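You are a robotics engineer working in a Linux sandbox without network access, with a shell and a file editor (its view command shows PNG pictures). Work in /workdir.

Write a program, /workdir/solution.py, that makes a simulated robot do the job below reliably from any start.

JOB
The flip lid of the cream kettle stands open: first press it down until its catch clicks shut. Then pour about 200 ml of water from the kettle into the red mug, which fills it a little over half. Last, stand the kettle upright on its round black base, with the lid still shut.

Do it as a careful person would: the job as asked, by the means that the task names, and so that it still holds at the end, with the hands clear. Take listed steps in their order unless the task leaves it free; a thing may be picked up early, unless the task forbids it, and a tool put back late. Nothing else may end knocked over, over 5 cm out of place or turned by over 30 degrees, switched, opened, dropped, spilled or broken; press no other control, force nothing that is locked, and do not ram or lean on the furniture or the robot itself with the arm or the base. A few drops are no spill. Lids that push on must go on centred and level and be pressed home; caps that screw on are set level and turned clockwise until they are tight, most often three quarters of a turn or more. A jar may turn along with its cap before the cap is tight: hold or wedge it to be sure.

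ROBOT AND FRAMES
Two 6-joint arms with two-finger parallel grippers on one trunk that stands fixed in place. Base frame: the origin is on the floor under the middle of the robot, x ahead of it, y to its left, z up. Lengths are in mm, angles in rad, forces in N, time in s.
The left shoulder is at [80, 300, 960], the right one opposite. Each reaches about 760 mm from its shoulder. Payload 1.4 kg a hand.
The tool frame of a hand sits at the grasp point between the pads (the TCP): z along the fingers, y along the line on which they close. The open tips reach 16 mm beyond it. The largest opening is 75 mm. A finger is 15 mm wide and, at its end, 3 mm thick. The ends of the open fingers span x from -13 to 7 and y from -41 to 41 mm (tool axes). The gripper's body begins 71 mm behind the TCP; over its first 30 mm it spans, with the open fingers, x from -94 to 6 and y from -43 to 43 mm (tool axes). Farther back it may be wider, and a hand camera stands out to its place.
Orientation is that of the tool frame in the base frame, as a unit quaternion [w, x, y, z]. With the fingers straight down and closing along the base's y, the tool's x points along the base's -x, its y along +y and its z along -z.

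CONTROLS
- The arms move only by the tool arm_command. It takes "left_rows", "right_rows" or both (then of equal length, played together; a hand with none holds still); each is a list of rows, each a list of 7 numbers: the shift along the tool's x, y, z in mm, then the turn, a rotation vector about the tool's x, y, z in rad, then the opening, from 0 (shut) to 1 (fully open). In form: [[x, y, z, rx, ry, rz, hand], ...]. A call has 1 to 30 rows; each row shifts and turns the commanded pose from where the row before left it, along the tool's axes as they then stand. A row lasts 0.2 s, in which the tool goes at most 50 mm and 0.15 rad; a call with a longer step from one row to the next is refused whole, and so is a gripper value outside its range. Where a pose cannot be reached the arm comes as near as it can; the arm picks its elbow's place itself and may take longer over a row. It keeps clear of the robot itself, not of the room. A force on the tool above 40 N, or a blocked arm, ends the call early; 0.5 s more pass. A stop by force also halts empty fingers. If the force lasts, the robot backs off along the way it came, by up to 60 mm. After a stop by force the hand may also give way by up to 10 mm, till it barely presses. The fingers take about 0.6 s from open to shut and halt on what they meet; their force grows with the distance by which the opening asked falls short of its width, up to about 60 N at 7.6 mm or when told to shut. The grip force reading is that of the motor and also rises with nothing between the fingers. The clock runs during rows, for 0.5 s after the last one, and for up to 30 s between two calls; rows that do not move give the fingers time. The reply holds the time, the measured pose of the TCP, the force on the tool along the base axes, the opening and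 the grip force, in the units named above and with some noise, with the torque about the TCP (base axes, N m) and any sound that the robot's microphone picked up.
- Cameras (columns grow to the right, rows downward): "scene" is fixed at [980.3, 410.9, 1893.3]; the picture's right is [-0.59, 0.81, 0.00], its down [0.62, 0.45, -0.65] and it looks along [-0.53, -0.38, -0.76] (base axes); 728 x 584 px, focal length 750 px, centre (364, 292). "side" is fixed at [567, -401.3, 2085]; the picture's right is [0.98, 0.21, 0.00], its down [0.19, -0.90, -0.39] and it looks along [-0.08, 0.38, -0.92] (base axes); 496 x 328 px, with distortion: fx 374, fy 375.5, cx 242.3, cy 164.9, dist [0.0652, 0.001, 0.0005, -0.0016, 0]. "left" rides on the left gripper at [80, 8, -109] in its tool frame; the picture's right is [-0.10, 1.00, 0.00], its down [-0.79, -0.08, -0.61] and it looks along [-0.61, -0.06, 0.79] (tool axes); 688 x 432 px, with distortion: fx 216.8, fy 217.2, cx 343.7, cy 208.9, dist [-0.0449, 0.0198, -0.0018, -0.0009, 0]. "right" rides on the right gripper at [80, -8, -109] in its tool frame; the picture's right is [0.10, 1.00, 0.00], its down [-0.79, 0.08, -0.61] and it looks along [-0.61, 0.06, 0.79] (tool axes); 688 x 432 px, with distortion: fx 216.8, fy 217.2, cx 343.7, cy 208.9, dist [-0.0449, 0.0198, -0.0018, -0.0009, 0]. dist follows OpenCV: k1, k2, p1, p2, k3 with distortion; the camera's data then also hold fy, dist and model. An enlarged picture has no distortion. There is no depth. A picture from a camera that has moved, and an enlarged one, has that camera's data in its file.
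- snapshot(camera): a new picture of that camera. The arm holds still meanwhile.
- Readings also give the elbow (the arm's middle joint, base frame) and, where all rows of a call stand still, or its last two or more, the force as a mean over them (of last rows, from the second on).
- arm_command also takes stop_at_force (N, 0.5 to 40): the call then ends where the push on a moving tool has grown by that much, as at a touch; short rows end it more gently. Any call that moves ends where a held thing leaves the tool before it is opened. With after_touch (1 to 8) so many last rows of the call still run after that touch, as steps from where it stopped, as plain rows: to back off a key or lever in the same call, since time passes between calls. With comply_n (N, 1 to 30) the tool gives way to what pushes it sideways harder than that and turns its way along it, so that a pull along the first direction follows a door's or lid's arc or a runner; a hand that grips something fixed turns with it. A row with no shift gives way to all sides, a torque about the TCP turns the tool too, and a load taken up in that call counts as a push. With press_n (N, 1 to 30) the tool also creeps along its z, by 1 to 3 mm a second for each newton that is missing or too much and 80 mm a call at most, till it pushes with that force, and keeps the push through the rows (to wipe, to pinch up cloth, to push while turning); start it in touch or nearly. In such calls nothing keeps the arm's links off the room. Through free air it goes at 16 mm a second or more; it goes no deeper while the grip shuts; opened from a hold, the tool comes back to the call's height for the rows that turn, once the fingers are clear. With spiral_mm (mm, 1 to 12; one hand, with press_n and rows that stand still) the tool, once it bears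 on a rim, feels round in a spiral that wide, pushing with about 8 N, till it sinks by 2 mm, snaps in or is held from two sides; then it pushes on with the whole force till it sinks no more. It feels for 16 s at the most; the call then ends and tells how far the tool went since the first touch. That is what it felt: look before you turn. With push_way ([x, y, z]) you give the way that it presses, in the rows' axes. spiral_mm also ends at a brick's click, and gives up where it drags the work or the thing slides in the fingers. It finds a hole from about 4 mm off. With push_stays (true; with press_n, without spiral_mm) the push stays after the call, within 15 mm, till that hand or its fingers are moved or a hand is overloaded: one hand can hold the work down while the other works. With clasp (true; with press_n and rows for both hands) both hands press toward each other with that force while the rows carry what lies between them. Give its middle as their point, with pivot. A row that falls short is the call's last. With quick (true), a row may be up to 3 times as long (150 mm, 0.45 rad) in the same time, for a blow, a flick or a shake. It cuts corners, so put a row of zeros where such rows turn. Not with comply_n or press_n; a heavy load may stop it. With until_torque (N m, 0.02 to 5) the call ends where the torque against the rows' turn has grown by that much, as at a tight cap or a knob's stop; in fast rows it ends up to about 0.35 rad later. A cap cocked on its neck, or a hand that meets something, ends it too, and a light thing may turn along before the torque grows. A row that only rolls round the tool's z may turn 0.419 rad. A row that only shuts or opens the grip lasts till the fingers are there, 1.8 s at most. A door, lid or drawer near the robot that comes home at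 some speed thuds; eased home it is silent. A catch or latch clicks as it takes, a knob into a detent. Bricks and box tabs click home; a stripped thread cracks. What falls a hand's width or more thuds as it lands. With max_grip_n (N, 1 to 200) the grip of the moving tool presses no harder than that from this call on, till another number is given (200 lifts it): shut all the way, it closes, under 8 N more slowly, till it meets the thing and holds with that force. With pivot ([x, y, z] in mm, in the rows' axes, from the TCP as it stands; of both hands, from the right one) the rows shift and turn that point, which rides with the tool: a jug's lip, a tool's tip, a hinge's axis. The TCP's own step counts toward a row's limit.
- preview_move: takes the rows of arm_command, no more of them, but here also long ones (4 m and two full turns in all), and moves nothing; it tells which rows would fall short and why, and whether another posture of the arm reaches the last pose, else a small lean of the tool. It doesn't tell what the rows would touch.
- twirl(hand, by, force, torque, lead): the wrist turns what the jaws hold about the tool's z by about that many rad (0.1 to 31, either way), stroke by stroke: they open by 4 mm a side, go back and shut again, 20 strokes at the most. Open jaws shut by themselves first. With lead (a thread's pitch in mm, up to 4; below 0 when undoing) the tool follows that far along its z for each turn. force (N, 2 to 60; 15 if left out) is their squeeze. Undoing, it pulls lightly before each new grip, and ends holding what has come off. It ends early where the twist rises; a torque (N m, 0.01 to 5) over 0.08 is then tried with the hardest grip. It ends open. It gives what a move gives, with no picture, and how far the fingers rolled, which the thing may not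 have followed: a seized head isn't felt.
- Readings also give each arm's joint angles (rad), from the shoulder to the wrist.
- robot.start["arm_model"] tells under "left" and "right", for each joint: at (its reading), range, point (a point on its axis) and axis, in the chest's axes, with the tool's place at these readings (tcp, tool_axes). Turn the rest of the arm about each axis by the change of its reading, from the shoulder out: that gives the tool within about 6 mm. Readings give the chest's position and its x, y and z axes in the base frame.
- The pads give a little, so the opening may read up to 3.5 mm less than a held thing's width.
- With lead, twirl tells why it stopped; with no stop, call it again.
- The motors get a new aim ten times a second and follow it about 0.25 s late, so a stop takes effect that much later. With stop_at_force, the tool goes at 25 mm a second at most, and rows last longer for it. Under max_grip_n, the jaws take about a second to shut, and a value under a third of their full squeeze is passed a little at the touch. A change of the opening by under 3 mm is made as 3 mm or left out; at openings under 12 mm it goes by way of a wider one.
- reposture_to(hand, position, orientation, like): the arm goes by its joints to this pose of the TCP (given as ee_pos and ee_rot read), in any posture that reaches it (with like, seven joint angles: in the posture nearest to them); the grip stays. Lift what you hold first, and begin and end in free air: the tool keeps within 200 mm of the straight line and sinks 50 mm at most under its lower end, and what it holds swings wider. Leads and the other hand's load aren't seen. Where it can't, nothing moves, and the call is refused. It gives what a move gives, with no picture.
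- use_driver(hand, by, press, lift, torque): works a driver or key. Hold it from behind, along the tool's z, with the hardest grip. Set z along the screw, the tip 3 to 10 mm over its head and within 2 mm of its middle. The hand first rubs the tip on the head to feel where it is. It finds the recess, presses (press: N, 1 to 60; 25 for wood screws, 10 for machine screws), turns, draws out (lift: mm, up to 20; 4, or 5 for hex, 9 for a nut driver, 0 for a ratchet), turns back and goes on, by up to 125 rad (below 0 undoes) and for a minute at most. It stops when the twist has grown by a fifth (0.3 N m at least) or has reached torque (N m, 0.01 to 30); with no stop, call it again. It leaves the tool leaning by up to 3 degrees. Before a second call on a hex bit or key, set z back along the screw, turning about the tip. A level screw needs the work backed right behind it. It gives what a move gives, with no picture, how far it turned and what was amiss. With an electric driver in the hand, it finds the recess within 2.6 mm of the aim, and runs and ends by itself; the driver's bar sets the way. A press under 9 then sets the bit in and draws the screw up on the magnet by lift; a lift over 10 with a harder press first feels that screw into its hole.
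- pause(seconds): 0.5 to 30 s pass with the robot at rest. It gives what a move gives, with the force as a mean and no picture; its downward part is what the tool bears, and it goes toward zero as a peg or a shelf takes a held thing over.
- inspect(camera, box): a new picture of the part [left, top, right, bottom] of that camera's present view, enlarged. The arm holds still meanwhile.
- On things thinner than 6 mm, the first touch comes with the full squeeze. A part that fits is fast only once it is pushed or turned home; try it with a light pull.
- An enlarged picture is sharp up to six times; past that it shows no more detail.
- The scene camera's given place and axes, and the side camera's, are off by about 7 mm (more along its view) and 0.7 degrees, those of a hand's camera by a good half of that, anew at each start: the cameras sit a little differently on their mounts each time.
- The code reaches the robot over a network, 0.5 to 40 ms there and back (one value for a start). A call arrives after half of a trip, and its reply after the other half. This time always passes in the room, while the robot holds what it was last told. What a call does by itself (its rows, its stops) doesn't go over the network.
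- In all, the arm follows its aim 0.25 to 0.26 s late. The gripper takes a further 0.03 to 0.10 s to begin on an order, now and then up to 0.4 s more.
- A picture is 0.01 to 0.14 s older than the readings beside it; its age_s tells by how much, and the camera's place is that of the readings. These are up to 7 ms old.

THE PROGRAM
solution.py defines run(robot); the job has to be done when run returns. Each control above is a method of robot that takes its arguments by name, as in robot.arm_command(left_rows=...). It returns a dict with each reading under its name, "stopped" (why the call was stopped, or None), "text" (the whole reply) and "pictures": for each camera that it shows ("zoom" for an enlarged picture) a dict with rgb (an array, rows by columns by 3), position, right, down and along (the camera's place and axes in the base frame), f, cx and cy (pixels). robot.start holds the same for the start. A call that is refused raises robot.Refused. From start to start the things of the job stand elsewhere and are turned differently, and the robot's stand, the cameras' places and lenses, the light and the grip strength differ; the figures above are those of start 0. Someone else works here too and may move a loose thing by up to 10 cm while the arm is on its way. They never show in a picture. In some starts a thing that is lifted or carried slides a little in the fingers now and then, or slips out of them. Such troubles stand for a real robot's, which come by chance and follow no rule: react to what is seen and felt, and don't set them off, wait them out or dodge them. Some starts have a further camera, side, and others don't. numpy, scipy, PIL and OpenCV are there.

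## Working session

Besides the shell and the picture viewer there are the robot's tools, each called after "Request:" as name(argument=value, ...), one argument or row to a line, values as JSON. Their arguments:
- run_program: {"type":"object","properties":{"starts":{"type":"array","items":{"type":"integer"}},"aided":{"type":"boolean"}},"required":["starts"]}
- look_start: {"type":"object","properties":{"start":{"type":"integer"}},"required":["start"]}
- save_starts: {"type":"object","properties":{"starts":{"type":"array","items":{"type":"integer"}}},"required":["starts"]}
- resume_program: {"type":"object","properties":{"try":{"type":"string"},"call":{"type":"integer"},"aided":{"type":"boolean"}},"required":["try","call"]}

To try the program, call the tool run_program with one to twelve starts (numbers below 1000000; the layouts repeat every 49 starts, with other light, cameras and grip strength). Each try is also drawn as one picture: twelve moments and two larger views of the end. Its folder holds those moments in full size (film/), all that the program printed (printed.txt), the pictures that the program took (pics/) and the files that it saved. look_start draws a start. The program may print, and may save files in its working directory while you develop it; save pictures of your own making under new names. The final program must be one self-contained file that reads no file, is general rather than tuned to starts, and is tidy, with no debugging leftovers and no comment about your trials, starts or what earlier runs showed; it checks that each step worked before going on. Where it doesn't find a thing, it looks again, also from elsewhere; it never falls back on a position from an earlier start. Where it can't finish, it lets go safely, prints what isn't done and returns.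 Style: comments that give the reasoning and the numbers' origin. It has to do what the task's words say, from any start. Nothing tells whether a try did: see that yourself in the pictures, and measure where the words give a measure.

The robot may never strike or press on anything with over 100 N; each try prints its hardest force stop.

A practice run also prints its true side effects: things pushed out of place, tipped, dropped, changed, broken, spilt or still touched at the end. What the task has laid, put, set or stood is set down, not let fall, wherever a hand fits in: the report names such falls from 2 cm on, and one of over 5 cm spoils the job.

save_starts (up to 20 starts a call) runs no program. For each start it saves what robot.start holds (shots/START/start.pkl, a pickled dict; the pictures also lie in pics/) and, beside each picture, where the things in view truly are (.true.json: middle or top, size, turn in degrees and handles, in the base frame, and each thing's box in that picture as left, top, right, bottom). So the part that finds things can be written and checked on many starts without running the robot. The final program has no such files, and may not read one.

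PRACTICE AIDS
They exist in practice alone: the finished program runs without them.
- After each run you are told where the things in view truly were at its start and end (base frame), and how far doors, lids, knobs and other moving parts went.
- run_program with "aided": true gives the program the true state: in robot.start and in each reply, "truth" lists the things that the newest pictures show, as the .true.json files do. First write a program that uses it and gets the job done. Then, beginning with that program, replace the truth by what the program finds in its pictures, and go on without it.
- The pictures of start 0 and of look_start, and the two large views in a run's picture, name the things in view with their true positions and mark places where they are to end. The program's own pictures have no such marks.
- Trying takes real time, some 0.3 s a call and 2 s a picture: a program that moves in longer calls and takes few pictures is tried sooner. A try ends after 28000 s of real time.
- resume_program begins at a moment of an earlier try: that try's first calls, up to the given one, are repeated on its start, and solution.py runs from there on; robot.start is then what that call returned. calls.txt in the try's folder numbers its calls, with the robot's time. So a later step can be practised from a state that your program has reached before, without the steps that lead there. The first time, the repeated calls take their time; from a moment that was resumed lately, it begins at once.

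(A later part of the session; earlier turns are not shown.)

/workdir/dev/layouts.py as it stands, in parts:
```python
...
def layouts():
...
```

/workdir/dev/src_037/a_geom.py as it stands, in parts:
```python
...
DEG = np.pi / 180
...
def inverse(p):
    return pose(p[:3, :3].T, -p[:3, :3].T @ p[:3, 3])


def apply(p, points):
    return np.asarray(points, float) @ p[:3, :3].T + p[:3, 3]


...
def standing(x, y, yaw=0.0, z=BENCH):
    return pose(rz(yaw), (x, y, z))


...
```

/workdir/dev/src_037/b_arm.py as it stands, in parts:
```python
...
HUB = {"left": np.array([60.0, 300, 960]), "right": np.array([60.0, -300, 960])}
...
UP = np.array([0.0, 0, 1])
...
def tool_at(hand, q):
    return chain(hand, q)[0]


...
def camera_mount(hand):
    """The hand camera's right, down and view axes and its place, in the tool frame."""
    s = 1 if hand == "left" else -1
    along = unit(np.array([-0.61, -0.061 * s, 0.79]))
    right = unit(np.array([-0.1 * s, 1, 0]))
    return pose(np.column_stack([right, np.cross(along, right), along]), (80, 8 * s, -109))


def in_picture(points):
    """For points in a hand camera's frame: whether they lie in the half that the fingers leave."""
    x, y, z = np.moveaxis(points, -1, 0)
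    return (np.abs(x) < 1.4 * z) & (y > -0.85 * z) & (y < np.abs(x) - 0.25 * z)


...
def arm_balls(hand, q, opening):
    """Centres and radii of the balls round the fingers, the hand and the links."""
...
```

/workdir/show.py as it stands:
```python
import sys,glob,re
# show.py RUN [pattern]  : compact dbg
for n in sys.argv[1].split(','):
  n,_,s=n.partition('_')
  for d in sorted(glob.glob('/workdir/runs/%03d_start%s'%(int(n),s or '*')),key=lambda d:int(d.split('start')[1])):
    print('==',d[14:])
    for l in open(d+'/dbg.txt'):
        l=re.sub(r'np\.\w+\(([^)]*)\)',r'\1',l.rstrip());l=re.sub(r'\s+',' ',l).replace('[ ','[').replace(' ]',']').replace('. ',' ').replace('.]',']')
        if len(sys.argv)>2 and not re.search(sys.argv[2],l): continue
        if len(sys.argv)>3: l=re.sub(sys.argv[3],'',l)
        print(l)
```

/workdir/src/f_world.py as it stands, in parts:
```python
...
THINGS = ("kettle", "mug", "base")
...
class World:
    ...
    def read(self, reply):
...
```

```bash
cd /workdir && cat src/d_vision.py src/e_room.py
```

```text
# ---------------------------------------------------------------- finding a shape in a picture

class View:
    """A picture, with its camera where the robot believes it to be."""

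    def __init__(self, picture):
        self.eye = np.array(picture["position"], float)
        u, _, v = np.linalg.svd(np.array([picture[k] for k in ("right", "down", "along")], float))
        self.axes = u @ v
        self.f = np.array([picture["f"], picture.get("fy", picture["f"])])
        self.centre = np.array([picture["cx"], picture["cy"]])
        self.distortion = picture.get("dist")
        self.size = np.array(picture["rgb"].shape[1::-1])
        # Ratios of intensities hardly change with the light, so all tests are on logarithms.
        rgb = cv2.GaussianBlur(picture["rgb"].astype(np.float32), (0, 0), 0.8) + 20
        self.layers = np.log(np.dstack([rgb.mean(2), (rgb[..., 0] / rgb[..., 1]) ** 0.8,
                                        rgb[..., 2] / rgb[..., 0]]))

    def project(self, points):
        local = (points - self.eye) @ self.axes.T
        xy = local[..., :2] / np.maximum(local[..., 2:], 1)
        if self.distortion is not None:
            k1, k2, p1, p2 = self.distortion[:4]
            x, y = xy[..., 0], xy[..., 1]
            r = np.minimum(x * x + y * y, 4)
            xy = xy * (1 + k1 * r + k2 * r * r)[..., None] + np.stack(
                [2 * p1 * x * y + p2 * (r + 2 * x * x), p1 * (r + 2 * y * y) + 2 * p2 * x * y], -1)
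        return xy * self.f + self.centre

    def sample(self, points):
        """Brightness, redness and blueness at rows of points; NaN outside the picture."""
        uv = np.clip(self.project(points) - 0.5, -9, 9999).astype(np.float32)
        return cv2.remap(self.layers, uv[..., 0], uv[..., 1], cv2.INTER_LINEAR,
                         borderValue=(np.nan,) * 3)

    def grain(self, point):
        """The size of a pixel at a point, in mm."""
        return norm(point - self.eye) / self.f[0]


def outline(shape, eye, spacing):
    """Points on the borders between paints as seen from the eye, found by painting the shape.

    Gives the points, their outward normals across the view, and for each the signs by which
    brightness and redness should fall from inside to outside."""
    faces, paints = shape
    middles = faces.mean(1)
    normals = np.cross(faces[:, 2] - faces[:, 0], faces[:, 3] - faces[:, 1])
    order = np.argsort(-norm(middles - eye))
    order = order[((eye - middles) * normals).sum(1)[order] > 0]
    ahead = (middles.min(0) + middles.max(0)) / 2 - eye
    axes, f = frame_along(ahead), norm(ahead) / 0.4  # 0.4 mm to a pixel
    local = (faces - eye) @ axes.T
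    uv = f * local[..., :2] / np.maximum(local[..., 2:], 20)
    corner = np.maximum(uv.min((0, 1)), -900) - 8
    size = (np.minimum(uv.max((0, 1)), 900) - corner + 8).astype(int)
    face_at = np.full(size[::-1], -1, np.int32)
    corners = np.round((uv - corner) * 16).astype(np.int32)
    for i in order:
        cv2.fillConvexPoly(face_at, corners[i], int(i), shift=4)
    paint, depth = np.r_[paints, SCENERY], np.r_[local[..., 2].mean(1), np.inf]
    painted, found = paint.astype(np.uint8)[face_at], []
    for own in np.unique(paints):
        mask = (painted == own).astype(np.uint8)
        for border in cv2.findContours(mask, cv2.RETR_LIST, cv2.CHAIN_APPROX_NONE)[0]:
            border, every = border[:, 0], int(spacing / 0.4)
            out = unit((np.roll(border, -5, 0) - np.roll(border, 5, 0))[::every, ::-1] * [-1.0, 1])
            border = border[::every]
            near = np.round(border + np.array([-5, -2, 4, 7])[:, None, None] * out).astype(int)
            near = np.clip(near, 0, size - 1)
            deep, inner, outer, far = face_at[near[..., 1], near[..., 0]]
            other = paint[outer]
            clean = ((paint[deep] == own) & (paint[inner] == own) & (paint[far] == other)
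                     & ((other == SCENERY) | (other > own)))
            rays = np.c_[(border + corner) / f, np.ones(len(border))]
            face = np.where(depth[inner] <= depth[outer], inner, outer)
            plane, ends = normals[face] @ axes.T, local[face]
            hit = (plane * ends[:, 0]).sum(1) / np.minimum((plane * rays).sum(1), -1e-9)
            points = eye + (rays * hit.clip(ends[..., 2].min(1), ends[..., 2].max(1))[:, None]) @ axes
            across = unit(np.cross(np.cross(rays, np.c_[out, np.zeros(len(out))]), rays)) @ axes
            redder = float(own == RED) - (other == RED)
            brighter = np.sign(BRIGHTNESS[own] - BRIGHTNESS[other]) * (redder == 0)
            found.append(np.c_[points, across, brighter, redder, 0 * redder][clean])
    return np.split(np.vstack(found), 3, axis=1)


def outline_at(view, shape, at, spacing):
    points, normals, signs = outline(shape, apply(inverse(at), view.eye), spacing)
    return apply(at, points), normals @ at[:3, :3].T, signs


def contrast(view, points, normals, signs, width):
    """From -1 to 1 for each point: whether the picture has the expected edge about there."""
    fall = view.sample(points - width * normals) - view.sample(points + width * normals)
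    return np.nan_to_num(np.tanh((fall * signs).sum(-1) / 0.4))


def nearest_edges(view, points, normals, signs, reach, step):
    """How far out the expected edge lies from each point, and how clear it is (NaN: unseen)."""
    offsets = np.arange(-reach - 2 * step, reach + 2.01 * step, step)
    line = view.sample(points[:, None] + offsets[:, None] * normals[:, None])
    line = (line * signs[:, None]).sum(2)
    fall, offsets = np.nan_to_num(line[:, :-2] - line[:, 2:]), offsets[2:-2]
    before, here, after = fall[:, :-2], fall[:, 1:-1], fall[:, 2:]
    merit = (here >= before) * (here > after) * np.tanh(here / 0.25)
    merit *= np.exp(-0.8 * (offsets / reach) ** 2)
    best = np.arange(len(points)), merit.argmax(1)
    a, b, c = before[best], here[best], after[best]
    offset = offsets[best[1]] + step * np.clip((a - c) / 2 / np.minimum(a - 2 * b + c, -1e-6), -1, 1)
    return offset, np.tanh(b / 0.15) * (merit[best] > 0.1) + 0 * line.sum(1)


def slopes_of(points, normals, at):
    """How the outline's points move outward for each part of a step of the pose."""
    return np.c_[normals, np.cross(points - at[:3, 3], normals)]


def shown_outline(view, shape, at, visible):
    """A coarse outline without the points that are hidden or outside the picture."""
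    parts = outline_at(view, shape, at, 8)
    shown = visible(parts[0]) & ~np.isnan(view.sample(parts[0][None])[0, :, 0])
    return [part[shown] for part in parts]


def draw_into_place(view, shape, expected, spread, visible):
    """The best matching of some thousand random poses, drawn ever closer round the best so far."""
    chance, root = np.random.default_rng(0), np.linalg.cholesky(spread)
    at, best = expected, np.zeros((1, 6))
    for scatter, width in ((1.3, 5), (0.8, 4), (0.4, 3), (0.2, 2.5)):
        points, normals, signs = shown_outline(view, shape, at, visible)
        if len(points) < 10:
            break
        draws = np.resize(best, (1500, 6)) + chance.normal(0, scatter, (1500, 6))
        steps = (draws - best[0])[:, None] @ root.T
        moved = points + steps[..., :3] + np.cross(steps[..., 3:], points - at[:3, 3])
        score = contrast(view, moved, normals, signs, width).mean(1) - 0.002 * norm(draws) ** 2
        best = draws[np.argsort(-score)[:25]]
        at = nudged(expected, root @ best[0])
    return at


def fit(view, shape, expected, spread, visible):
    """Lay a shape's outline on the picture's edges, from an expected pose and its covariance.

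    Gives the pose, its new covariance, which points of the outline (4 mm apart) show in the
    picture, and the share of those that lie on an edge."""
    points, normals, _ = shown_outline(view, shape, expected, visible)
    if len(points) < 10:
        return expected, spread, np.zeros(1, bool), 0.0
    slopes = slopes_of(points, normals, expected)
    doubt = np.sqrt(np.percentile(((slopes @ spread) * slopes).sum(1), 80))
    at = draw_into_place(view, shape, expected, spread, visible) if doubt > 2.5 else expected
    grain, prior = view.grain(points.mean(0)), np.linalg.inv(spread)
    noise = np.hypot(0.5, 0.5 * grain)  # of one edge point: the shape's error and half a pixel
    for reach in (14, 11, 9, 7, 5, 3.5, 3)[0 if doubt > 6 else 3:]:
        reach = max(reach, 2 * grain)
        points, normals, signs = outline_at(view, shape, at, 4)
        offset, clear = nearest_edges(view, points, normals, signs, reach, max(reach / 10, 0.8 * grain))
        shown = visible(points) & ~np.isnan(clear)
        clear, slopes = np.where(shown, clear, 0), slopes_of(points, normals, at)
        step, back = np.zeros(6), step_between(at, expected)
        for _ in range(6):
            miss = offset - slopes @ step
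            # Neighbouring points err together, so four of them count as one.
            weight = clear / (1 + (4 * miss / reach) ** 2) / (4 * max(noise, reach / 6) ** 2)
            after = np.linalg.inv(prior + slopes.T @ (slopes * weight[:, None]))
            step = after @ (slopes.T @ (weight * offset) + prior @ back)
        at = nudged(at, step)
    hits = (clear > 0.3) & (np.abs(miss) < 2 * noise)
    fit.last = dict(P=points[shown], off=np.where(hits, 0, 9)[shown], w=clear[shown], miss=miss[shown], N=normals[shown], signs=signs[shown])  #D
    return at, after, shown, hits.sum() / max(shown.sum(), 1)


def search_bench(view, shape, visible, onto, middles):
    """The three likeliest poses of a shape that stands within 145 mm of one of the middles.

    onto is the pose that takes the true bench to where it appears to this camera."""
    def matches(x, y, yaw, shifts, spacing, width, counts):
        at = onto @ standing(x, y, yaw)
        points, normals, signs = outline_at(view, shape, at, spacing)
        moved = points + (shifts @ onto[:3, :2].T)[:, None]
        return (contrast(view, moved, normals, signs, width) * counts(points)).sum(1)

    square = np.mgrid[-144:145:8.0, -144:145:8.0].reshape(2, -1).T
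    spots = np.vstack([square + middle for middle in middles])
    score = np.concatenate([np.max([matches(*middle, yaw, square, 14, 7, lambda points: 1)
                                    for yaw in np.arange(8) * 45 * DEG], 0) for middle in middles])
    around, found = np.mgrid[-20:21:4.0, -20:21:4.0].reshape(2, -1).T, []
    for _ in range(5):
        spot = spots[score.argmax()]
        score[norm(spots - spot) < 40] = -np.inf
        for yaw in np.arange(30) * 12 * DEG:
            match = matches(*spot, yaw, around, 8, 4, visible)
            found.append((match.max(), standing(*spot + around[match.argmax()], yaw)))
    return [at for _, at in sorted(found, key=lambda entry: -entry[0])[:3]]


# ---------------------------------------------------------------- the water in the mug

DEPTHS = np.arange(4, 80, 0.5)  # over the mug's floor
ML_PER_MM = np.pi * MUG_BORE ** 2 / 1000


def far_wall(mug, eye):
    """Rows of points, one for each of DEPTHS, on the inner wall that faces the eye, and which of
    them show through the mug's mouth."""
    eye = apply(inverse(mug), eye)
    wall = lathe([(MUG_BORE, MUG_FLOOR + depth) for depth in DEPTHS],
                 np.arctan2(-eye[1], -eye[0]) + np.linspace(-60, 60, 25) * DEG)
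    mouth = wall + (eye - wall) * (MUG_HEIGHT - wall[..., 2:]) / (eye[2] - wall[..., 2:])
    return apply(mug, wall), norm(mouth[..., :2]) < MUG_BORE - 2


def water_in(view, wall, shown):
    """The water in ml; 0 where its edge doesn't show.

    Its edge is the highest step to a bluer colour, 0.1 to 0.2 high where the dry wall has 0.02;
    a lamp's glare on the water makes others below it. A median along the wall leaves out the
    stream and the spout."""
    blue = np.ma.masked_invalid(np.where(shown, view.sample(wall)[..., 2], np.nan))
    fall = blue[:-6] - blue[6:]
    step = np.ma.median(fall, axis=1).filled(0) * (fall.count(1) >= 7)
    edges = np.flatnonzero(step >= max(0.04, 0.3 * step.max()))
    if not len(edges):
        return 0.0
    step[:max(edges[-1] - 10, 0)] = 0
    return ML_PER_MM * DEPTHS[3:-3][step > step.max() / 2].mean()

# ---------------------------------------------------------------- clearances

def can_gap(points, radius, height):
    """Signed distance from an upright can that stands on the origin."""
    out = np.hypot(points[..., 0], points[..., 1]) - radius
    up = np.abs(points[..., 2] - height / 2) - height / 2
    return np.hypot(np.maximum(out, 0), np.maximum(up, 0)) + np.minimum(np.maximum(out, up), 0)


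def balls_gap(points, balls):
    return (norm(points[..., None, :] - balls[:, :3]) - balls[:, 3]).min(-1)


# The kettle's handle, spout and switch, and its lid when shut, as balls in the kettle's frame.
KETTLE_BALLS = np.array([[90, 0, 41, 13], [113, 0, 52, 13], [123, 0, 72, 13], [125, 0, 92, 13],
                         [124, 0, 112, 13], [123, 0, 132, 13], [121, 0, 152, 13], [112, 0, 172, 13],
                         [88, 0, 181, 15], [-66, 0, 188, 13], [56, -97, 23, 18]], float)
LID_BALLS = np.array([[-14.5, 0, 219, 13], [30, 0, 196, 26], [3, 36, 196, 24], [3, -36, 196, 24],
                      [-24, 20, 196, 20], [-24, -20, 196, 20]], float)


def kettle_gap(points, lid=0.0):
    body = can_gap(points, np.interp(points[..., 2], (28, 196), (79, 60)), 202)
    parts = LID_BALLS if lid else LID_BALLS[:1]
    parts = np.c_[apply(lid_pose(lid), parts[:, :3]), parts[:, 3]]
    return np.minimum(body, balls_gap(points, np.vstack([KETTLE_BALLS, parts])))


def mug_gap(points):
    return np.minimum(can_gap(points, 40, MUG_HEIGHT), balls_gap(points, np.array([[50, 0, 57, 29.0]])))
```

```bash
cd /workdir && cat src/f_world.py src/g_motion.py
```

```text
# ---------------------------------------------------------------- what the robot believes

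THINGS = ("kettle", "mug", "base")
FIXED = ("scene", "side")

# Standard deviations of what the robot doesn't know about itself. The cameras' follow from the
# robot's description (7 mm and 0.7 degrees in all, more along the view; a good half on a hand).
# Its 2 to 6 degrees at the fingers are split into a lasting offset and a play that changes with
# the posture.
ERRORS = {**{camera: [4, 4, 9] + [0.5 * DEG] * 3 for camera in FIXED},
          **{hand: [2.2, 2.2, 5] + [0.3 * DEG] * 3 for hand in HUB},
          **{hand + " offset": np.array([1.4, 1.5, 1.5, 2.2, 2.4, 3]) * DEG for hand in HUB},
          **{hand + " play": np.array([0.2, 0.3, 0.3, 0.4, 0.4, 0.5]) * DEG for hand in HUB}}
DROOP = np.array([0, -1.3, 1.1, 0.3, 0, 0]) * DEG  # the mean of the joints' offsets
BLOCK = {name: slice(6 * i, 6 * i + 6) for i, name in enumerate((*ERRORS, *THINGS))}
CELLS = np.mgrid[240:901:10.0, -700:701:10.0, BENCH:BENCH + 1].T[0]  # the bench in 10 mm squares


class World:
    """A Kalman filter over the cameras' and the joints' errors and the poses of the things."""

    def __init__(self, start):
        self.x = np.zeros(6 * len(BLOCK))
        self.spread = np.diag(np.r_[np.ravel(list(ERRORS.values())), np.zeros(6 * len(THINGS))] ** 2)
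        self.at, self.joints, self.width = {}, {}, {}
        self.read(start)
        self.first = {camera: View(picture) for camera, picture in start["pictures"].items()}
        # A fixed camera's place is kept in the base frame, a hand camera's in its tool frame.
        self.place = {camera: pose(view.axes.T, view.eye) for camera, view in self.first.items()}
        for hand in HUB:
            self.place[hand] = inverse(tool_at(hand, self.joints[hand])) @ self.place[hand]
            self.x[BLOCK[hand + " offset"]] = DROOP
        self.shapes = {"mug": mug_shape(), "base": base_shape()}
        self.set_lid(LID_OPEN)
        self.bare = np.zeros(CELLS.shape[:2])  # for each square: the looks for, less those against

    def set_lid(self, angle):
        self.lid, self.shapes["kettle"] = angle, kettle_shape(angle)

    def read(self, reply):
        for hand, sign in (("left", 1), ("right", -1)):
            a = reply[hand + "_joint angles"]
            q = np.array([-sign * a[0], a[1], a[3], a[4], sign * (a[5] - np.pi / 2), -sign * a[6]])
            # The play of one posture says less about another the farther they are apart.
            kept, play = np.exp(-norm(q - self.joints.get(hand, q)) / 1.5), BLOCK[hand + " play"]
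            self.x[play] *= kept
            self.spread[play] *= kept
            self.spread[:, play] *= kept
            self.loosen(hand + " play", np.sqrt(1 - kept ** 2) * ERRORS[hand + " play"])
            self.joints[hand], self.width[hand] = q, reply[hand + "_grip_width"]

    def loosen(self, name, deviations):
        self.spread[BLOCK[name], BLOCK[name]] += np.diag(np.square(deviations))

    def stand(self, name, at, doubt=25.0):
        """Take it that a thing stands about there: upright, unless it is perched on the base."""
        apart = norm((at - self.at["base"])[:2, 3]) if name == "kettle" and "base" in self.at else 999
        self.at[name] = standing(*at[:2, 3], yaw_of(at), BENCH + SEAT * (apart < 150))
        self.spread[BLOCK[name]] = self.spread[:, BLOCK[name]] = 0
        rise, turning = 8 if 8 < apart < 150 else 1, doubt * (name != "base")
        self.loosen(name, [doubt, doubt, rise, *np.array([rise, rise, turning]) * 0.3 * DEG])

    def supposing(self, kettle, joints):
        """The world with the kettle and some arms elsewhere."""
        other = copy(self)
        other.at, other.joints = {**self.at, "kettle": kettle}, {**self.joints, **joints}
        return other

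    def offset(self, hand, x=None):
        """True joint angles less the read ones."""
        x = self.x if x is None else x
        return x[BLOCK[hand + " offset"]] + x[BLOCK[hand + " play"]]

    def tool(self, hand, x=None):
        return tool_at(hand, self.joints[hand] + self.offset(hand, x))

    def balls(self, hand):
        return arm_balls(hand, self.joints[hand] + self.offset(hand), self.width[hand] / 75)

    def camera(self, name, x):
        """Where a camera truly is."""
        error = x[BLOCK[name]]
        place = self.place[name] @ pose(turn(error[3:]), error[:3])
        return self.tool(name, x) @ place if name in HUB else place

    def given(self, camera):
        """Where the robot says that a camera is."""
        mount = tool_at(camera, self.joints[camera]) if camera in HUB else np.eye(4)
        return mount @ self.place[camera]

    def onto(self, camera, x=None):
        """The pose that takes a true place to where it appears in this camera's pictures."""
        return self.given(camera) @ inverse(self.camera(camera, self.x if x is None else x))

    def slopes(self, posed):
        """How a pose that is a function of the state changes with each part of it."""
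        now, slopes = posed(self.x), np.zeros((6, len(self.x)))
        for i in np.flatnonzero(np.diag(self.spread)):
            x = self.x.copy()
            x[i] += 1e-4
            slopes[:, i] = step_between(now, posed(x)) / 1e-4
        return slopes

    def ride(self, hand, grip, doubt=1.2):
        """The held kettle has gone along with the hand's camera, and shares its errors."""
        self.at["kettle"] = self.tool(hand) @ inverse(grip)
        seen = inverse(self.camera(hand, self.x)) @ self.at["kettle"]
        rows = np.eye(len(self.x))
        rows[BLOCK["kettle"]] = self.slopes(lambda x: self.camera(hand, x) @ seen)
        self.spread = rows @ self.spread @ rows.T
        self.loosen("kettle", np.repeat([doubt, doubt * 0.5 * DEG], 3))

    def unhidden(self, eye, points, name, margin=2):
        """Which points of a thing neither an arm nor another thing hides from the eye."""
        back = unit(eye - points)
        free = np.ones(len(points), bool)
        for hand in HUB:
            centres, radii = self.balls(hand)
            if norm(centres[CAMERA] - eye) < 40:  # its own camera: only the gripper is in front
                centres, radii = centres[:CAMERA - 2], radii[:CAMERA - 2]
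            to = centres - points[:, None]
            along = np.clip((to * back[:, None]).sum(2), 0, norm(eye - points)[:, None])
            free &= (norm(to - along[..., None] * back[:, None]) > radii + margin).all(1)
        reach = np.minimum(np.arange(5, 520, 12.0), norm(eye - points)[:, None])
        rays = points[:, None] + reach[..., None] * back[:, None]
        for other in {"kettle", "mug"} & set(self.at) - {name}:
            free &= self.gap(other, rays).min(1) > margin
        return free

    def visible(self, camera, view, name):
        back = inverse(self.onto(camera))
        return lambda points: self.unhidden(apply(back, view.eye), apply(back, points), name)

    def gap(self, name, points):
        local = apply(inverse(self.at[name]), points)
        if name == "kettle":
            return kettle_gap(local, self.lid)
        return mug_gap(local) if name == "mug" else can_gap(local, 90, 25)

    def match(self, view, shape, appears, visible):
        """Fit a shape whose apparent pose is a function of the state.

        Gives what fit() tells of the outline, the surprise (chi squared) and the new state."""
        expected, slopes = appears(self.x), self.slopes(appears)
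        # What no number of edge points averages out: 0.6 mm, 0.3 degrees, and along the view the
        # depth that a third of a pixel on the shape's size would feign.
        ahead, size = expected[:3, 3] - view.eye, np.ptp(shape[0], axis=(0, 1)).mean() / 2
        deep = ahead * np.hypot(0.3, view.grain(expected[:3, 3]) / 3) / size
        spread = slopes @ self.spread @ slopes.T + np.diag(np.repeat([0.6, 0.3 * DEG], 3) ** 2)
        spread[:3, :3] += np.outer(deep, deep)
        at, after, shown, quality = fit(view, shape, expected, spread, visible)
        step, gain = step_between(expected, at), self.spread @ slopes.T @ np.linalg.inv(spread)
        state = self.x + gain @ step, self.spread - gain @ (spread - after) @ gain.T
        return shown, quality, step @ np.linalg.solve(spread, step), state

    def match_thing(self, camera, view, name):
        return self.match(view, self.shapes[name],
                          lambda x: self.onto(camera, x) @ nudged(self.at[name], x[BLOCK[name]]),
                          self.visible(camera, view, name))

    def adopt(self, state):
        self.x, self.spread = state[0], (state[1] + state[1].T) / 2
        for name in self.at:
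            self.at[name] = nudged(self.at[name], self.x[BLOCK[name]])
            self.x[BLOCK[name]] = 0

    def see_fingers(self, hand, view):
        """The open fingers show how the camera sits on the hand."""
        back = inverse(tool_at(hand, self.joints[hand]))
        _, quality, surprise, state = self.match(
            view, fingers_shape(self.width[hand]), lambda x: self.onto(hand, x) @ self.tool(hand, x),
            lambda points: (apply(back, points)[:, [0, 2]] > -40).all(1))
        if quality > 0.55 and surprise < 20:
            self.adopt(state)

    def see(self, camera, view, name):
        """Whether a thing is where it is believed to be; None if this picture can't tell."""
        shown, quality, surprise, state = self.match_thing(camera, view, name)
        self.last = shown.sum(), quality, surprise  #D
        if shown.sum() < 45:  # under 180 mm of outline
            return None
        if quality < 0.5 or surprise > 30:
            return False
        self.adopt(state)
        return True

    def best_guess(self, views, name, guesses, suppose, will_do=np.inf):
        """Fit a thing from each guess that suppose() takes up, in one picture after the other.

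        False if none of them fits. A quality that will do ends the search."""
        before = best = self.at, self.x, self.spread
        most = 0
        for guess in guesses:
            self.at, self.x, self.spread = map(copy, before)
            suppose(guess)
            shown, hits = np.zeros(0, bool), 0
            for camera, view in views.items():
                more, quality, _, state = self.match_thing(camera, view, name)
                shown, hits = np.r_[shown, more], hits + quality * more.sum()
                if quality > 0.4:
                    self.adopt(state)
            quality = hits / max(shown.sum(), 1)
            merit, enough = quality ** 2 * shown.mean(), shown.mean() > 0.35 or shown.sum() > 100
            if enough and quality > 0.58 and merit > most:
                most, best = merit, (self.at, self.x, self.spread)
                if quality > will_do:
                    break
        self.at, self.x, self.spread = best
        return most > 0

    def refit(self, camera, view, name):
        """Fit a standing thing afresh, in case it was nudged or an earlier fit misled."""
        return self.best_guess({camera: view}, name, [self.at[name]],
                               lambda at: self.stand(name, at, 12))

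    def search(self, camera, view, name, everywhere):
        """Look for a standing thing round its last place, or all over the bench."""
        middles = list(product((425, 715), (-435, -145, 145, 435)))
        if name in self.at and not everywhere:
            middles = [self.at[name][:2, 3]]
        guesses = search_bench(view, self.shapes[name], self.visible(camera, view, name),
                               self.onto(camera), middles)
        return self.best_guess({camera: view}, name, guesses, lambda at: self.stand(name, at))

    def search_hand(self, views, hold, grip):
        """Look for a kettle that has slid in the fingers. It goes down its bar and outward along
        the finger's sloping back, and swings in under the hand."""
        (hand, side), outward = hold, unit(grip[:3, 2] * [1, 1, 0])
        grips = [pose(turn(side * swing * DEG * np.array([1, 0, 1])),
                      BAR + slide * (UP - 0.45 * outward)) @ shift(*-BAR) @ grip
                 for slide in (8, 24, 40, -8) for swing in (6, 15, -3)]
        return self.best_guess(views, "kettle", grips, lambda g: self.ride(hand, g, 6), 0.72)

    def lid_stands(self, camera, view):
        """Whether the picture has edges where the open lid would stand out above the kettle."""
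        at = self.onto(camera) @ self.at["kettle"]
        points, normals, signs = outline_at(view, kettle_shape(LID_OPEN), at, 4)
        high = (apply(inverse(at), points)[:, 2] > 225) & self.visible(camera, view, "kettle")(points)
        offset, clear = nearest_edges(view, points, normals, signs, 6, 1.2)
        hits = ((clear > 0.6) & (np.abs(offset) < 2))[high & ~np.isnan(clear)]
        self.last = len(hits), hits.sum()  #D
        return hits.sum() > max(0.45 * len(hits), 15)

    def see_bench(self, camera, view):
        """Note which squares have the colour that the bench has round the things."""
        colours = view.sample(apply(self.onto(camera), CELLS))
        steep = unit(view.eye - CELLS)[..., 2] > 0.4
        index = np.flatnonzero(steep & ~np.isnan(colours[..., 0]))
        cells, colours = CELLS.reshape(-1, 3)[index], colours.reshape(-1, 3)[index]
        apart = np.min([self.gap(name, cells) for name in self.at], 0)
        shown = self.unhidden(view.eye, cells, None, 15) & (apart > 15)
        if (shown & (apart < 100)).sum() > 150:
            change = colours - np.median(colours[shown & (apart < 100)], 0)
            odd = (change > [0.5, 0.12, 0.17]) | (change < [-0.8, -0.12, -0.17])  # shadows pass
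            self.bare.flat[index] += shown * np.where(odd.any(1), -1, 1)
        self.bare[self.gap("kettle", CELLS) < 15] = 9

    def litter_near(self, points, radius):
        """How many squares round each point are taken; twenty unseen ones count as one."""
        disc = cv2.getStructuringElement(cv2.MORPH_ELLIPSE, (2 * round(radius / 10) + 1,) * 2)
        counts = cv2.filter2D((self.bare < 0) + (self.bare == 0) / 20, -1, disc.astype(float))
        i = np.round((np.nan_to_num(points[..., :2]) - CELLS[0, 0, :2]) / 10).astype(int)
        i = i.clip(0, np.array(counts.shape[::-1]) - 1)
        return counts[i[..., 1], i[..., 0]]


# ---------------------------------------------------------------- moving the arms

class Setback(Exception):
    """A step went wrong and has to be begun again; the message says why."""


PARKED = np.array([0, -0.5, 1.3, 1.0, 0, 0])  # drawn back, with the hand 380 mm over the bench
ROW = np.array([48, 0.145])  # mm and rad: just within what one row may do
MOST_ROWS = 30


def timed(hand, path, paces=1.0):
    """A path of joint vectors, closely spaced, and how many rows it takes to each of them."""
    path = np.asarray(path)
    fine = np.vstack([np.linspace(a, b, 12, endpoint=False) for a, b in zip(path, path[1:])]
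                     + [path[-1]])
    tools = tool_at(hand, fine)
    turns = turn_of(np.swapaxes(tools[:-1, :3, :3], 1, 2) @ tools[1:, :3, :3])
    rows = (np.c_[norm(np.diff(tools[:, :3, 3], axis=0)), norm(turns)] / ROW).max(1)
    rows = rows / np.repeat(np.broadcast_to(paces, len(path) - 1), 12) + 1e-6
    return fine, np.r_[0, np.cumsum(rows)]


class Arms:
    """Plans and plays moves. All joint vectors here are the motors' angles."""

    def __init__(self, robot, world):
        self.robot, self.world = robot, world
        self.command = dict(world.joints)
        self.opening = dict.fromkeys(HUB, 1.0)
        self.clicked = False
        self.chance = np.random.default_rng(1)

    def hear(self, reply):
        self.clicked |= "click" in reply["text"]
        return reply

    def pause(self, seconds):
        self.world.read(self.hear(self.robot.pause(seconds=seconds)))

    def play(self, hand, path, paces=1.0, opening=None):
        """Move the command along a path; False if the robot stopped or fell short."""
        if opening is not None:
            self.opening[hand] = opening
        fine, rows = timed(hand, [self.command[hand], *path], paces)
        marks = np.linspace(0, rows[-1], int(np.ceil(rows[-1])) + 1)
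        tools = tool_at(hand, np.transpose([np.interp(marks, rows, q) for q in fine.T]))
        steps = [inverse(a) @ b for a, b in zip(tools, tools[1:])]
        rows = [[*map(float, np.r_[s[:3, 3], turn_of(s[:3, :3])]), self.opening[hand]] for s in steps]
        for first in range(0, len(rows), MOST_ROWS):
            reply = self.robot.arm_command(**{hand + "_rows": rows[first:first + MOST_ROWS]})
            self.world.read(self.hear(reply))
            if reply["stopped"] or "reach" in reply["text"]:
                dbg("STOP", hand, reply["stopped"], reply["text"].split("\n")[-1], ((self.world.joints[hand] - fine[-1]) / DEG).round(1))  #D
                self.command[hand] = self.world.joints[hand]  # the robot now holds where it is
                return False
        self.command[hand] = fine[-1]
        return True

    def grip(self, hand, opening):
        return self.play(hand, [self.command[hand]], opening=opening)

    def reach(self, hand, tools):
        return joints_for(hand, tools) - self.world.offset(hand)

    def tool(self, hand, q):
        return tool_at(hand, q + self.world.offset(hand))

    def glide(self, hand, tools, pace=0.5, opening=None):
        """Through some poses of the tool that lie close together."""
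        path = self.reach(hand, np.array(tools))
        if slack(path).min() < 0:
            return False
        return self.play(hand, path, pace, opening)

    def settle(self, hand, tool, within=2.5):
        """Friction holds the joints up to two degrees off their command: aim beyond by as much."""
        goal = self.reach(hand, tool)
        for _ in range(4):
            miss = step_between(self.world.tool(hand), tool)
            if norm(miss[:3]) < within and norm(miss[3:]) < 1.5 * DEG:
                return True
            aimed = np.clip(self.command[hand] + goal - self.world.joints[hand], LOW, HIGH)
            if np.isnan(aimed).any() or not self.play(hand, [aimed], 0.5):
                return False
        return norm(step_between(self.world.tool(hand), tool)[:3]) < 3 * within

    def floor(self, points):
        """The height to keep above: 35 mm for small things, more away from the job's corner."""
        apart = np.min([norm(points[..., :2] - at[:2, 3]) for at in self.world.at.values()]
                       + [np.full(points.shape[:-1], 450)], 0)
        return BENCH + 35 + np.clip(np.minimum(apart - 280, points[..., 0] - 330), 0, None)

    def balls(self, hand, q, opening):
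        return arm_balls(hand, q + self.world.offset(hand), opening)

    def gaps(self, hand, q, opening, names=THINGS):  #D
        centres, radii = self.balls(hand, q, opening)  #D
        return centres, radii, np.min([self.world.gap(name, centres) for name in names], 0) - radii  #D
    #D
    def clearances(self, hand, q, opening, names=THINGS):
        """The least distance of the arm from the things and the other arm, and from the bench."""
        centres, radii = self.balls(hand, q, opening)
        other = np.column_stack(self.world.balls(OTHER[hand]))[::2]
        gaps = [self.world.gap(name, centres) for name in names if name in self.world.at]
        gaps = np.min([balls_gap(centres, other) - 20, *gaps], 0) - radii
        above = (centres[..., 2] - self.floor(centres) - radii)[..., :-3]  # not the shoulder
        return np.nan_to_num(np.stack([gaps.min(-1), above.min(-1) + 20], -1), nan=-999)

    def room(self, hand, q, opening, names=THINGS):
        return self.clearances(hand, q, opening, names).min(-1)

    def go(self, hand, goal, opening=None):
        """Travel by the shortest of some random routes that keeps 30 mm from everything."""
        start, best = self.world.joints[hand], (-np.inf, None)
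        wide = max(self.opening[hand], opening or 0)
        ends = self.clearances(hand, np.array([start, goal]), wide)
        t = np.linspace(0, 1, 13)[1:, None]
        for spread in (0, 0.15, 0.3, 0.3, 0.45, 0.45, 0.6, 0.6):
            count = 50 if spread else 1
            vias = start + np.sort(self.chance.random((count, 2, 1)), 1) * (goal - start)
            drawn_back = self.chance.random((count, 2, 1)) * min(1, 3 * spread)
            vias += (PARKED - vias) * drawn_back * [0, 1, 1, 1, 0, 0]
            vias = np.clip(vias + self.chance.normal(0, spread, vias.shape), LOW + 0.1, HIGH - 0.1)
            routes = np.insert(np.tile([start, goal], (count, 1, 1)), [1, 1], vias, axis=1)
            q = routes[:, :-1, None] + t * np.diff(routes, axis=1)[:, :, None]
            q = q.reshape(count, -1, 6)
            gone = np.cumsum(norm(np.diff(q, axis=1, prepend=routes[:, :1])), 1)[..., None]
            # Near an end that is itself closer than that, the distance only has to grow: by
            # 40 mm a radian from the things, by 150 from the bench, which a hand may start below.
            need = np.minimum(ends[0] + [40, 150] * gone, ends[1] + 40 * (gone[:, -1:] - gone)) - 3
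            short = (self.clearances(hand, q, wide) - need.clip(max=30)).min((1, 2)).clip(max=0)
            merit = short - gone[:, -1, 0]
            if merit.max() > best[0]:
                best = merit.max(), routes[merit.argmax(), 1:], short[merit.argmax()]
            if best[2] == 0:
                break
        dbg("go", hand, "spread", spread, "short %.0f" % best[2], ends.round().tolist()) if spread > 0.15 else 0  #D
        return best[2] > -12 and self.play(hand, best[1], 0.8, opening)
```

```bash
cd /workdir && cat dev/dbg.py && cat dev/sub.py && cat dev/y.py && cat brief.sh && cat dev/head.py && ls runs | tail -30
```

```text
import json,pickle,time as _time
exec(open('/workdir/dev/truthlib.py').read())
class _Wrap:
    def __init__(s,r): s.r=r;s.start=r.start;s.Refused=r.Refused;dbg.truth={};s.note(r.start)
    def note(s,o):
        if 'clock' in o: dbg.clock=o['clock']
        if 'truth' in o:
            try: dbg.truth.update(true_things(o));dbg.raw=o['truth']
            except Exception as e: pass
        if 'heard' in o.get('text',''): dbg('heard:',o['text'].split('heard')[-1][:60].replace('\n',' '))
        return o
    def __getattr__(s,n):
        def f(**k):
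            if n in('snapshot','inspect'): dbg.keep(n,k)
            dbg.calls+=1;return s.note(getattr(s.r,n)(**k))
        return f
class _Dbg:
    clock=0;calls=0;truth={};LOG=[];quiet=False;f=None
    job=None;npic=0
    def wrap(s,r): s.LOG=[];s.f=open('dbg.txt','w');s.sf=open('states.pkl','wb');s.calls=s.npic=0;s.job=None;return _Wrap(r)
    def keep(s,n,k):
        j=s.job
        pickle.dump(dict(calls=s.calls,pic=s.npic,kind=n,camera=k['camera'],clock=s.clock,truth=dict(s.truth),world={a:b for a,b in vars(j.world).items() if a not in('shapes','first')},arms={a:b for a,b in vars(j.arms).items() if a not in('robot','world')},job={a:b for a,b in vars(j).items() if a not in('robot','world','arms','hull')}),s.sf);s.sf.flush();s.npic+=1
    def __call__(s,*a): print('%d %.0fs'%(s.calls,s.clock),*a,file=s.f,flush=True)
    def see(s,c,n,found,w):
        if found is False and n in w.at: s('  miss',c,n,np.array(w.last).round(2))
    def state(s,tag,job,goal=None):
        w=job.world;K=w.at['kettle'];o=kdesc(K)
        if 'kettle' in s.truth:
            o+=' err %s'%pdiff(s.truth['kettle'],K)
            if tag.startswith('pour') and 'mug' in s.truth: o+=' lip %s'%(apply(s.truth['kettle'],LIP)-s.truth['mug'][:3,3]-[0,0,95]).round()
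        if goal is not None: o+=' off %s'%pdiff(goal,K)
        if job.hold: o+=' grip %s'%pdiff(on_handle(job.hold[1]),job.grip)
        s(tag,o)
        s.LOG.append(dict(tag=tag,calls=s.calls,at=dict(w.at),truth=dict(s.truth),q=dict(w.joints),cmd=dict(job.arms.command),x=w.x.copy(),hold=job.hold,grip=job.grip,goal=goal,place=w.place));pickle.dump(s.LOG,open('log.pkl','wb'))
    def load(s,tag,job,goal):
        h=job.hold[0];w=job.world;q=w.joints[h];K=w.tool(h)@inverse(job.grip)
        s('   dq',((q-job.arms.command[h])/DEG).round(1),'model',(sag(h,q,(K@MASS_CENTRE)[:3],FULL_WEIGHT-job.water/100)/DEG).round(1),'q',(q/DEG).round())
    def zoom(s,job,cam):
        v=job.snapshot(cam) if cam in HUB else View(job.robot.start['pictures'][cam]);P=apply(job.world.onto(cam)@job.world.at['mug'],[0,0,80]);u=v.project(P);r=60/v.grain(P)
        job.robot.inspect(camera=cam,box=[int(x) for x in np.r_[np.clip(u-r,0,v.size-9),np.clip(u+r,9,v.size)]])
dbg=_Dbg()
def sub(p,*pairs):
    p='/workdir/'+p;s=open(p).read()
    for a,b in pairs:
        assert s.count(a)==1,(p,a,s.count(a))
        s=s.replace(a,b)
    open(p,'w').write(s)
def between(p,a,b,new):
    """replace from the start of a up to (not including) b"""
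    p='/workdir/'+p;s=open(p).read();assert s.count(a)==1,(a,s.count(a));i=s.index(a);j=s.index(b,i+len(a)) if b else len(s)
    open(p,'w').write(s[:i]+new+s[j:])
# test harness: no side camera, and wrong beliefs in place of things moved by someone else
_Job=Job
class Job(_Job):
    NOSIDE=True;MOVES={'lid','grasp','mug','base'}
    def __init__(s,robot):
        if s.NOSIDE: robot.start={**robot.start,'pictures':{k:v for k,v in robot.start['pictures'].items() if k!='side'}}
        s.rng=np.random.default_rng(int(abs(robot.start['right_ee_pos'][1])*10));s.todo=set(s.MOVES)
        _Job.__init__(s,robot)
    def mislead(s,tag,name):
        if tag not in s.todo: return
        s.todo.discard(tag);w=s.world;T=w.at[name];R=dict(kettle=85,mug=50,base=90)
        for _ in range(500):
            a=s.rng.uniform(0,7);d=s.rng.uniform(55,100)*np.array([np.cos(a),np.sin(a),0]);p=T[:3,3]+d
            if p[0]-R[name]>s.edge and p[0]<(620 if name!='base' else 680) and all(norm((p-w.at[o][:3,3])[:2])>R[name]+R[o]+45 for o in THINGS if o!=name and not(o=='kettle' and s.aloft)):
                w.at[name]=shift(*d)@T;dbg('MISLED',tag,name,d.round());return
    def lid_plans(s): s.mislead('lid','kettle');return _Job.lid_plans(s)
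    def grasp(s,h): s.mislead('grasp','kettle');return _Job.grasp(s,h)
    def find(s,names):
        _Job.find(s,names)
        if s.hold and list(names)==['mug']: s.mislead('mug','mug')
    def carry_to_base(s):
        if s.hold and (not s.aloft or s.hold_merits(s.hold,s.seats(YAWS),['mug']).max()>0.9): s.mislead('base','base')
        return _Job.carry_to_base(s)
#!/bin/bash
# brief.sh RUN : one line a start
python /workdir/show.py $1 'MISLED|doubt|SETBACK|slid|refit|sunk|STOP|miss|searched|take|grasp|poured|seat|vantage|no mug|go .*short|end' ' \[\d+ -?\d+ \d+\] yaw.*' | cut -c1-130 | sed "s/('right', /R/g; s/('left', /L/g; s/ None//; s/-36.16/x/; s/now //; s/grasp w/w/" | paste -sd'|' | sed 's/|==/\n==/g; s/[0-9]* [0-9]*s //g'
import json,glob,sys,time,pickle,os
for _f in sorted(glob.glob('/workdir/src/[a-z]_*.py')): exec(open(_f).read())
sys.path.insert(0,'/workdir');from mont import mont
exec(open('/workdir/dev/truthlib.py').read())
def load(f):
    p=json.load(open(f[:-4]+'.json'));p['rgb']=cv2.imread(f)[...,::-1].copy();return p
def start(s): return pickle.load(open(f'/workdir/shots/{s}/start.pkl','rb'))
def start_truth(s):
    from dev.layouts import layouts
    global _L
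    if '_L' not in globals(): _L=layouts()
    return {k:standing(*v) for k,v in _L[s].items()}
def draw(pic,r,scale=1):
    view=View(pic);im=cv2.resize(pic['rgb'][...,::-1].copy(),None,fx=scale,fy=scale)
    for u,o,w in zip(view.project(r['P'])*scale,r['off'],r['w']):
        if np.abs(u).max()<5000: cv2.circle(im,tuple(int(v) for v in u),1,(0,255,0) if o<1 else (255,0,255),-1)
    return im
ALL=lambda P:np.ones(P.shape[:-1],bool)

class _D:
    truth={}
    def __call__(s,*a): print(*a)
    def __getattr__(s,n): return lambda *a,**k:None
dbg=_D()
def rundir(n): n,_,s=str(n).partition('_');return sorted(glob.glob('/workdir/runs/%03d_start%s'%(int(n),s or '*')))[0]
def states(n):
    d=rundir(n);f=open(d+'/states.pkl','rb');out=[]
    while True:
        try: out.append(pickle.load(f))
        except EOFError: break
    pics=[p for p in sorted(glob.glob(d+'/pics/*.png')) if not os.path.basename(p).startswith('000_')]
    for s,p in zip(out,pics[len(pics)-len(out):]): s['file']=p
    return out
from copy import deepcopy
def revive(s):
    j=Job.__new__(Job);w=World.__new__(World);a=Arms.__new__(Arms)
    vars(w).update(deepcopy(s['world']));w.shapes={'mug':mug_shape(),'base':base_shape()};w.set_lid(w.lid);w.first={c:View(load(os.path.dirname(s['file'])+'/000_%s.png'%c)) for c in w.place}
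    vars(a).update(deepcopy(s['arms']));a.world=w;a.robot=None
    vars(j).update(deepcopy(s['job']));j.world=w;j.arms=a;j.robot=None;j.hull=kettle_shape(0)[0].mean(1)[::9];j.fixed=[c for c in FIXED if c in w.place]
    return j
035_start35
035_start36
035_start37
035_start38
036_start34
036_start36
036_start37
036_start49
036_start50
036_start52
036_start53
036_start59
036_start60
036_start61
037_start50
037_start52
037_start62
037_start63
037_start64
037_start65
037_start66
037_start67
037_start68
037_start69
039_start70
039_start71
039_start72
039_start73
039_start74
039_start75
```

```bash
cd /workdir && cat > t.py <<'E'
exec(open('/workdir/dev/head.py').read())
from dev.layouts import layouts
L=layouts()
P={k:np.array([standing(*L[s][k])[:3,3] for s in sorted(L)]) for k in THINGS}
for k in P: print(k,P[k].min(0).round(),P[k].max(0).round())
for q in ([-0.2,0.75,1.25],[-0.5,1.3,1.0],[-0.5,1.3,1.3],[-0.5,1.3,1.45],[-0.5,1.45,1.4],[-0.6,1.5,1.4],[-0.7,1.6,1.4],[-0.5,1.55,1.4],[-0.3,1.2,1.4],[-0.2,1.1,1.4]):
    o=[]
    for k,h in zip(THINGS,(100,50,20)):
        cov=[]
        for swing,hand in product((0.6,0.1,1.0),HUB):
            qq=np.array([-swing*np.sign(HUB[hand][1]),*q,0,0]);C=tool_at(hand,qq)@camera_mount(hand)
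            cov.append(in_picture(apply(inverse(C),P[k]+h*UP)))
        cov=np.array(cov);o.append((cov[0].mean().round(2),cov[::2].any(0).mean().round(2),cov.any(0).mean().round(2)))
    qq=np.array([0,*q,0,0]);c,r=arm_balls('left',qq,1)
    print(q,'pitch %.0f'%((sum(q)-np.pi/2)/DEG),'cam',(tool_at('left',qq)@camera_mount('left'))[:3,3].round(),'tcp',tool_at('left',qq)[:3,3].round(),'low',(c[:19,2]-r[:19]).min().round(),[tuple(map(float,x)) for x in o])
E
python t.py
```

```text
kettle [ 440. -177.  930.] [683.  69. 930.]
mug [ 391. -430.  930.] [ 623. -165.  930.]
base [417. 104. 930.] [724. 323. 930.]
[-0.2, 0.75, 1.25] pitch 13 cam [ 204.  308. 1309.] tcp [ 329.  300. 1362.] low 1284.0 [(0.0, 0.0, 0.0), (0.0, 0.0, 0.0), (0.0, 0.0, 0.0)]
[-0.5, 1.3, 1.0] pitch 13 cam [ 187.  308. 1255.] tcp [ 312.  300. 1308.] low 1231.0 [(0.0, 0.0, 0.0), (0.0, 0.0, 0.0), (0.0, 0.0, 0.0)]
[-0.5, 1.3, 1.3] pitch 30 cam [ 138.  308. 1232.] tcp [ 273.  300. 1246.] low 1209.0 [(1.0, 1.0, 1.0), (1.0, 1.0, 1.0), (0.08, 0.38, 1.0)]
[-0.5, 1.3, 1.45] pitch 39 cam [ 112.  308. 1227.] tcp [ 247.  300. 1220.] low 1204.0 [(1.0, 1.0, 1.0), (1.0, 1.0, 1.0), (0.85, 1.0, 1.0)]
[-0.5, 1.45, 1.4] pitch 45 cam [ 124.  308. 1203.] tcp [ 258.  300. 1183.] low 1167.0 [(0.59, 1.0, 1.0), (1.0, 1.0, 1.0), (1.0, 1.0, 1.0)]
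[-0.6, 1.5, 1.4] pitch 42 cam [ 101.  308. 1197.] tcp [ 236.  300. 1184.] low 1169.0 [(0.85, 1.0, 1.0), (1.0, 1.0, 1.0), (1.0, 1.0, 1.0)]
[-0.7, 1.6, 1.4] pitch 42 cam [  80.  308. 1181.] tcp [ 215.  300. 1168.] low 1153.0 [(0.56, 1.0, 1.0), (1.0, 1.0, 1.0), (1.0, 1.0, 1.0)]
[-0.5, 1.55, 1.4] pitch 50 cam [ 125.  308. 1186.] tcp [ 256.  300. 1153.] low 1136.0 [(0.23, 1.0, 1.0), (0.82, 1.0, 1.0), (1.0, 1.0, 1.0)]
[-0.3, 1.2, 1.4] pitch 42 cam [ 172.  308. 1232.] tcp [ 307.  300. 1219.] low 1203.0 [(1.0, 1.0, 1.0), (1.0, 1.0, 1.0), (0.64, 0.95, 1.0)]
[-0.2, 1.1, 1.4] pitch 42 cam [ 198.  308. 1238.] tcp [ 332.  300. 1225.] low 1210.0 [(1.0, 1.0, 1.0), (1.0, 1.0, 1.0), (0.46, 0.9, 1.0)]
```

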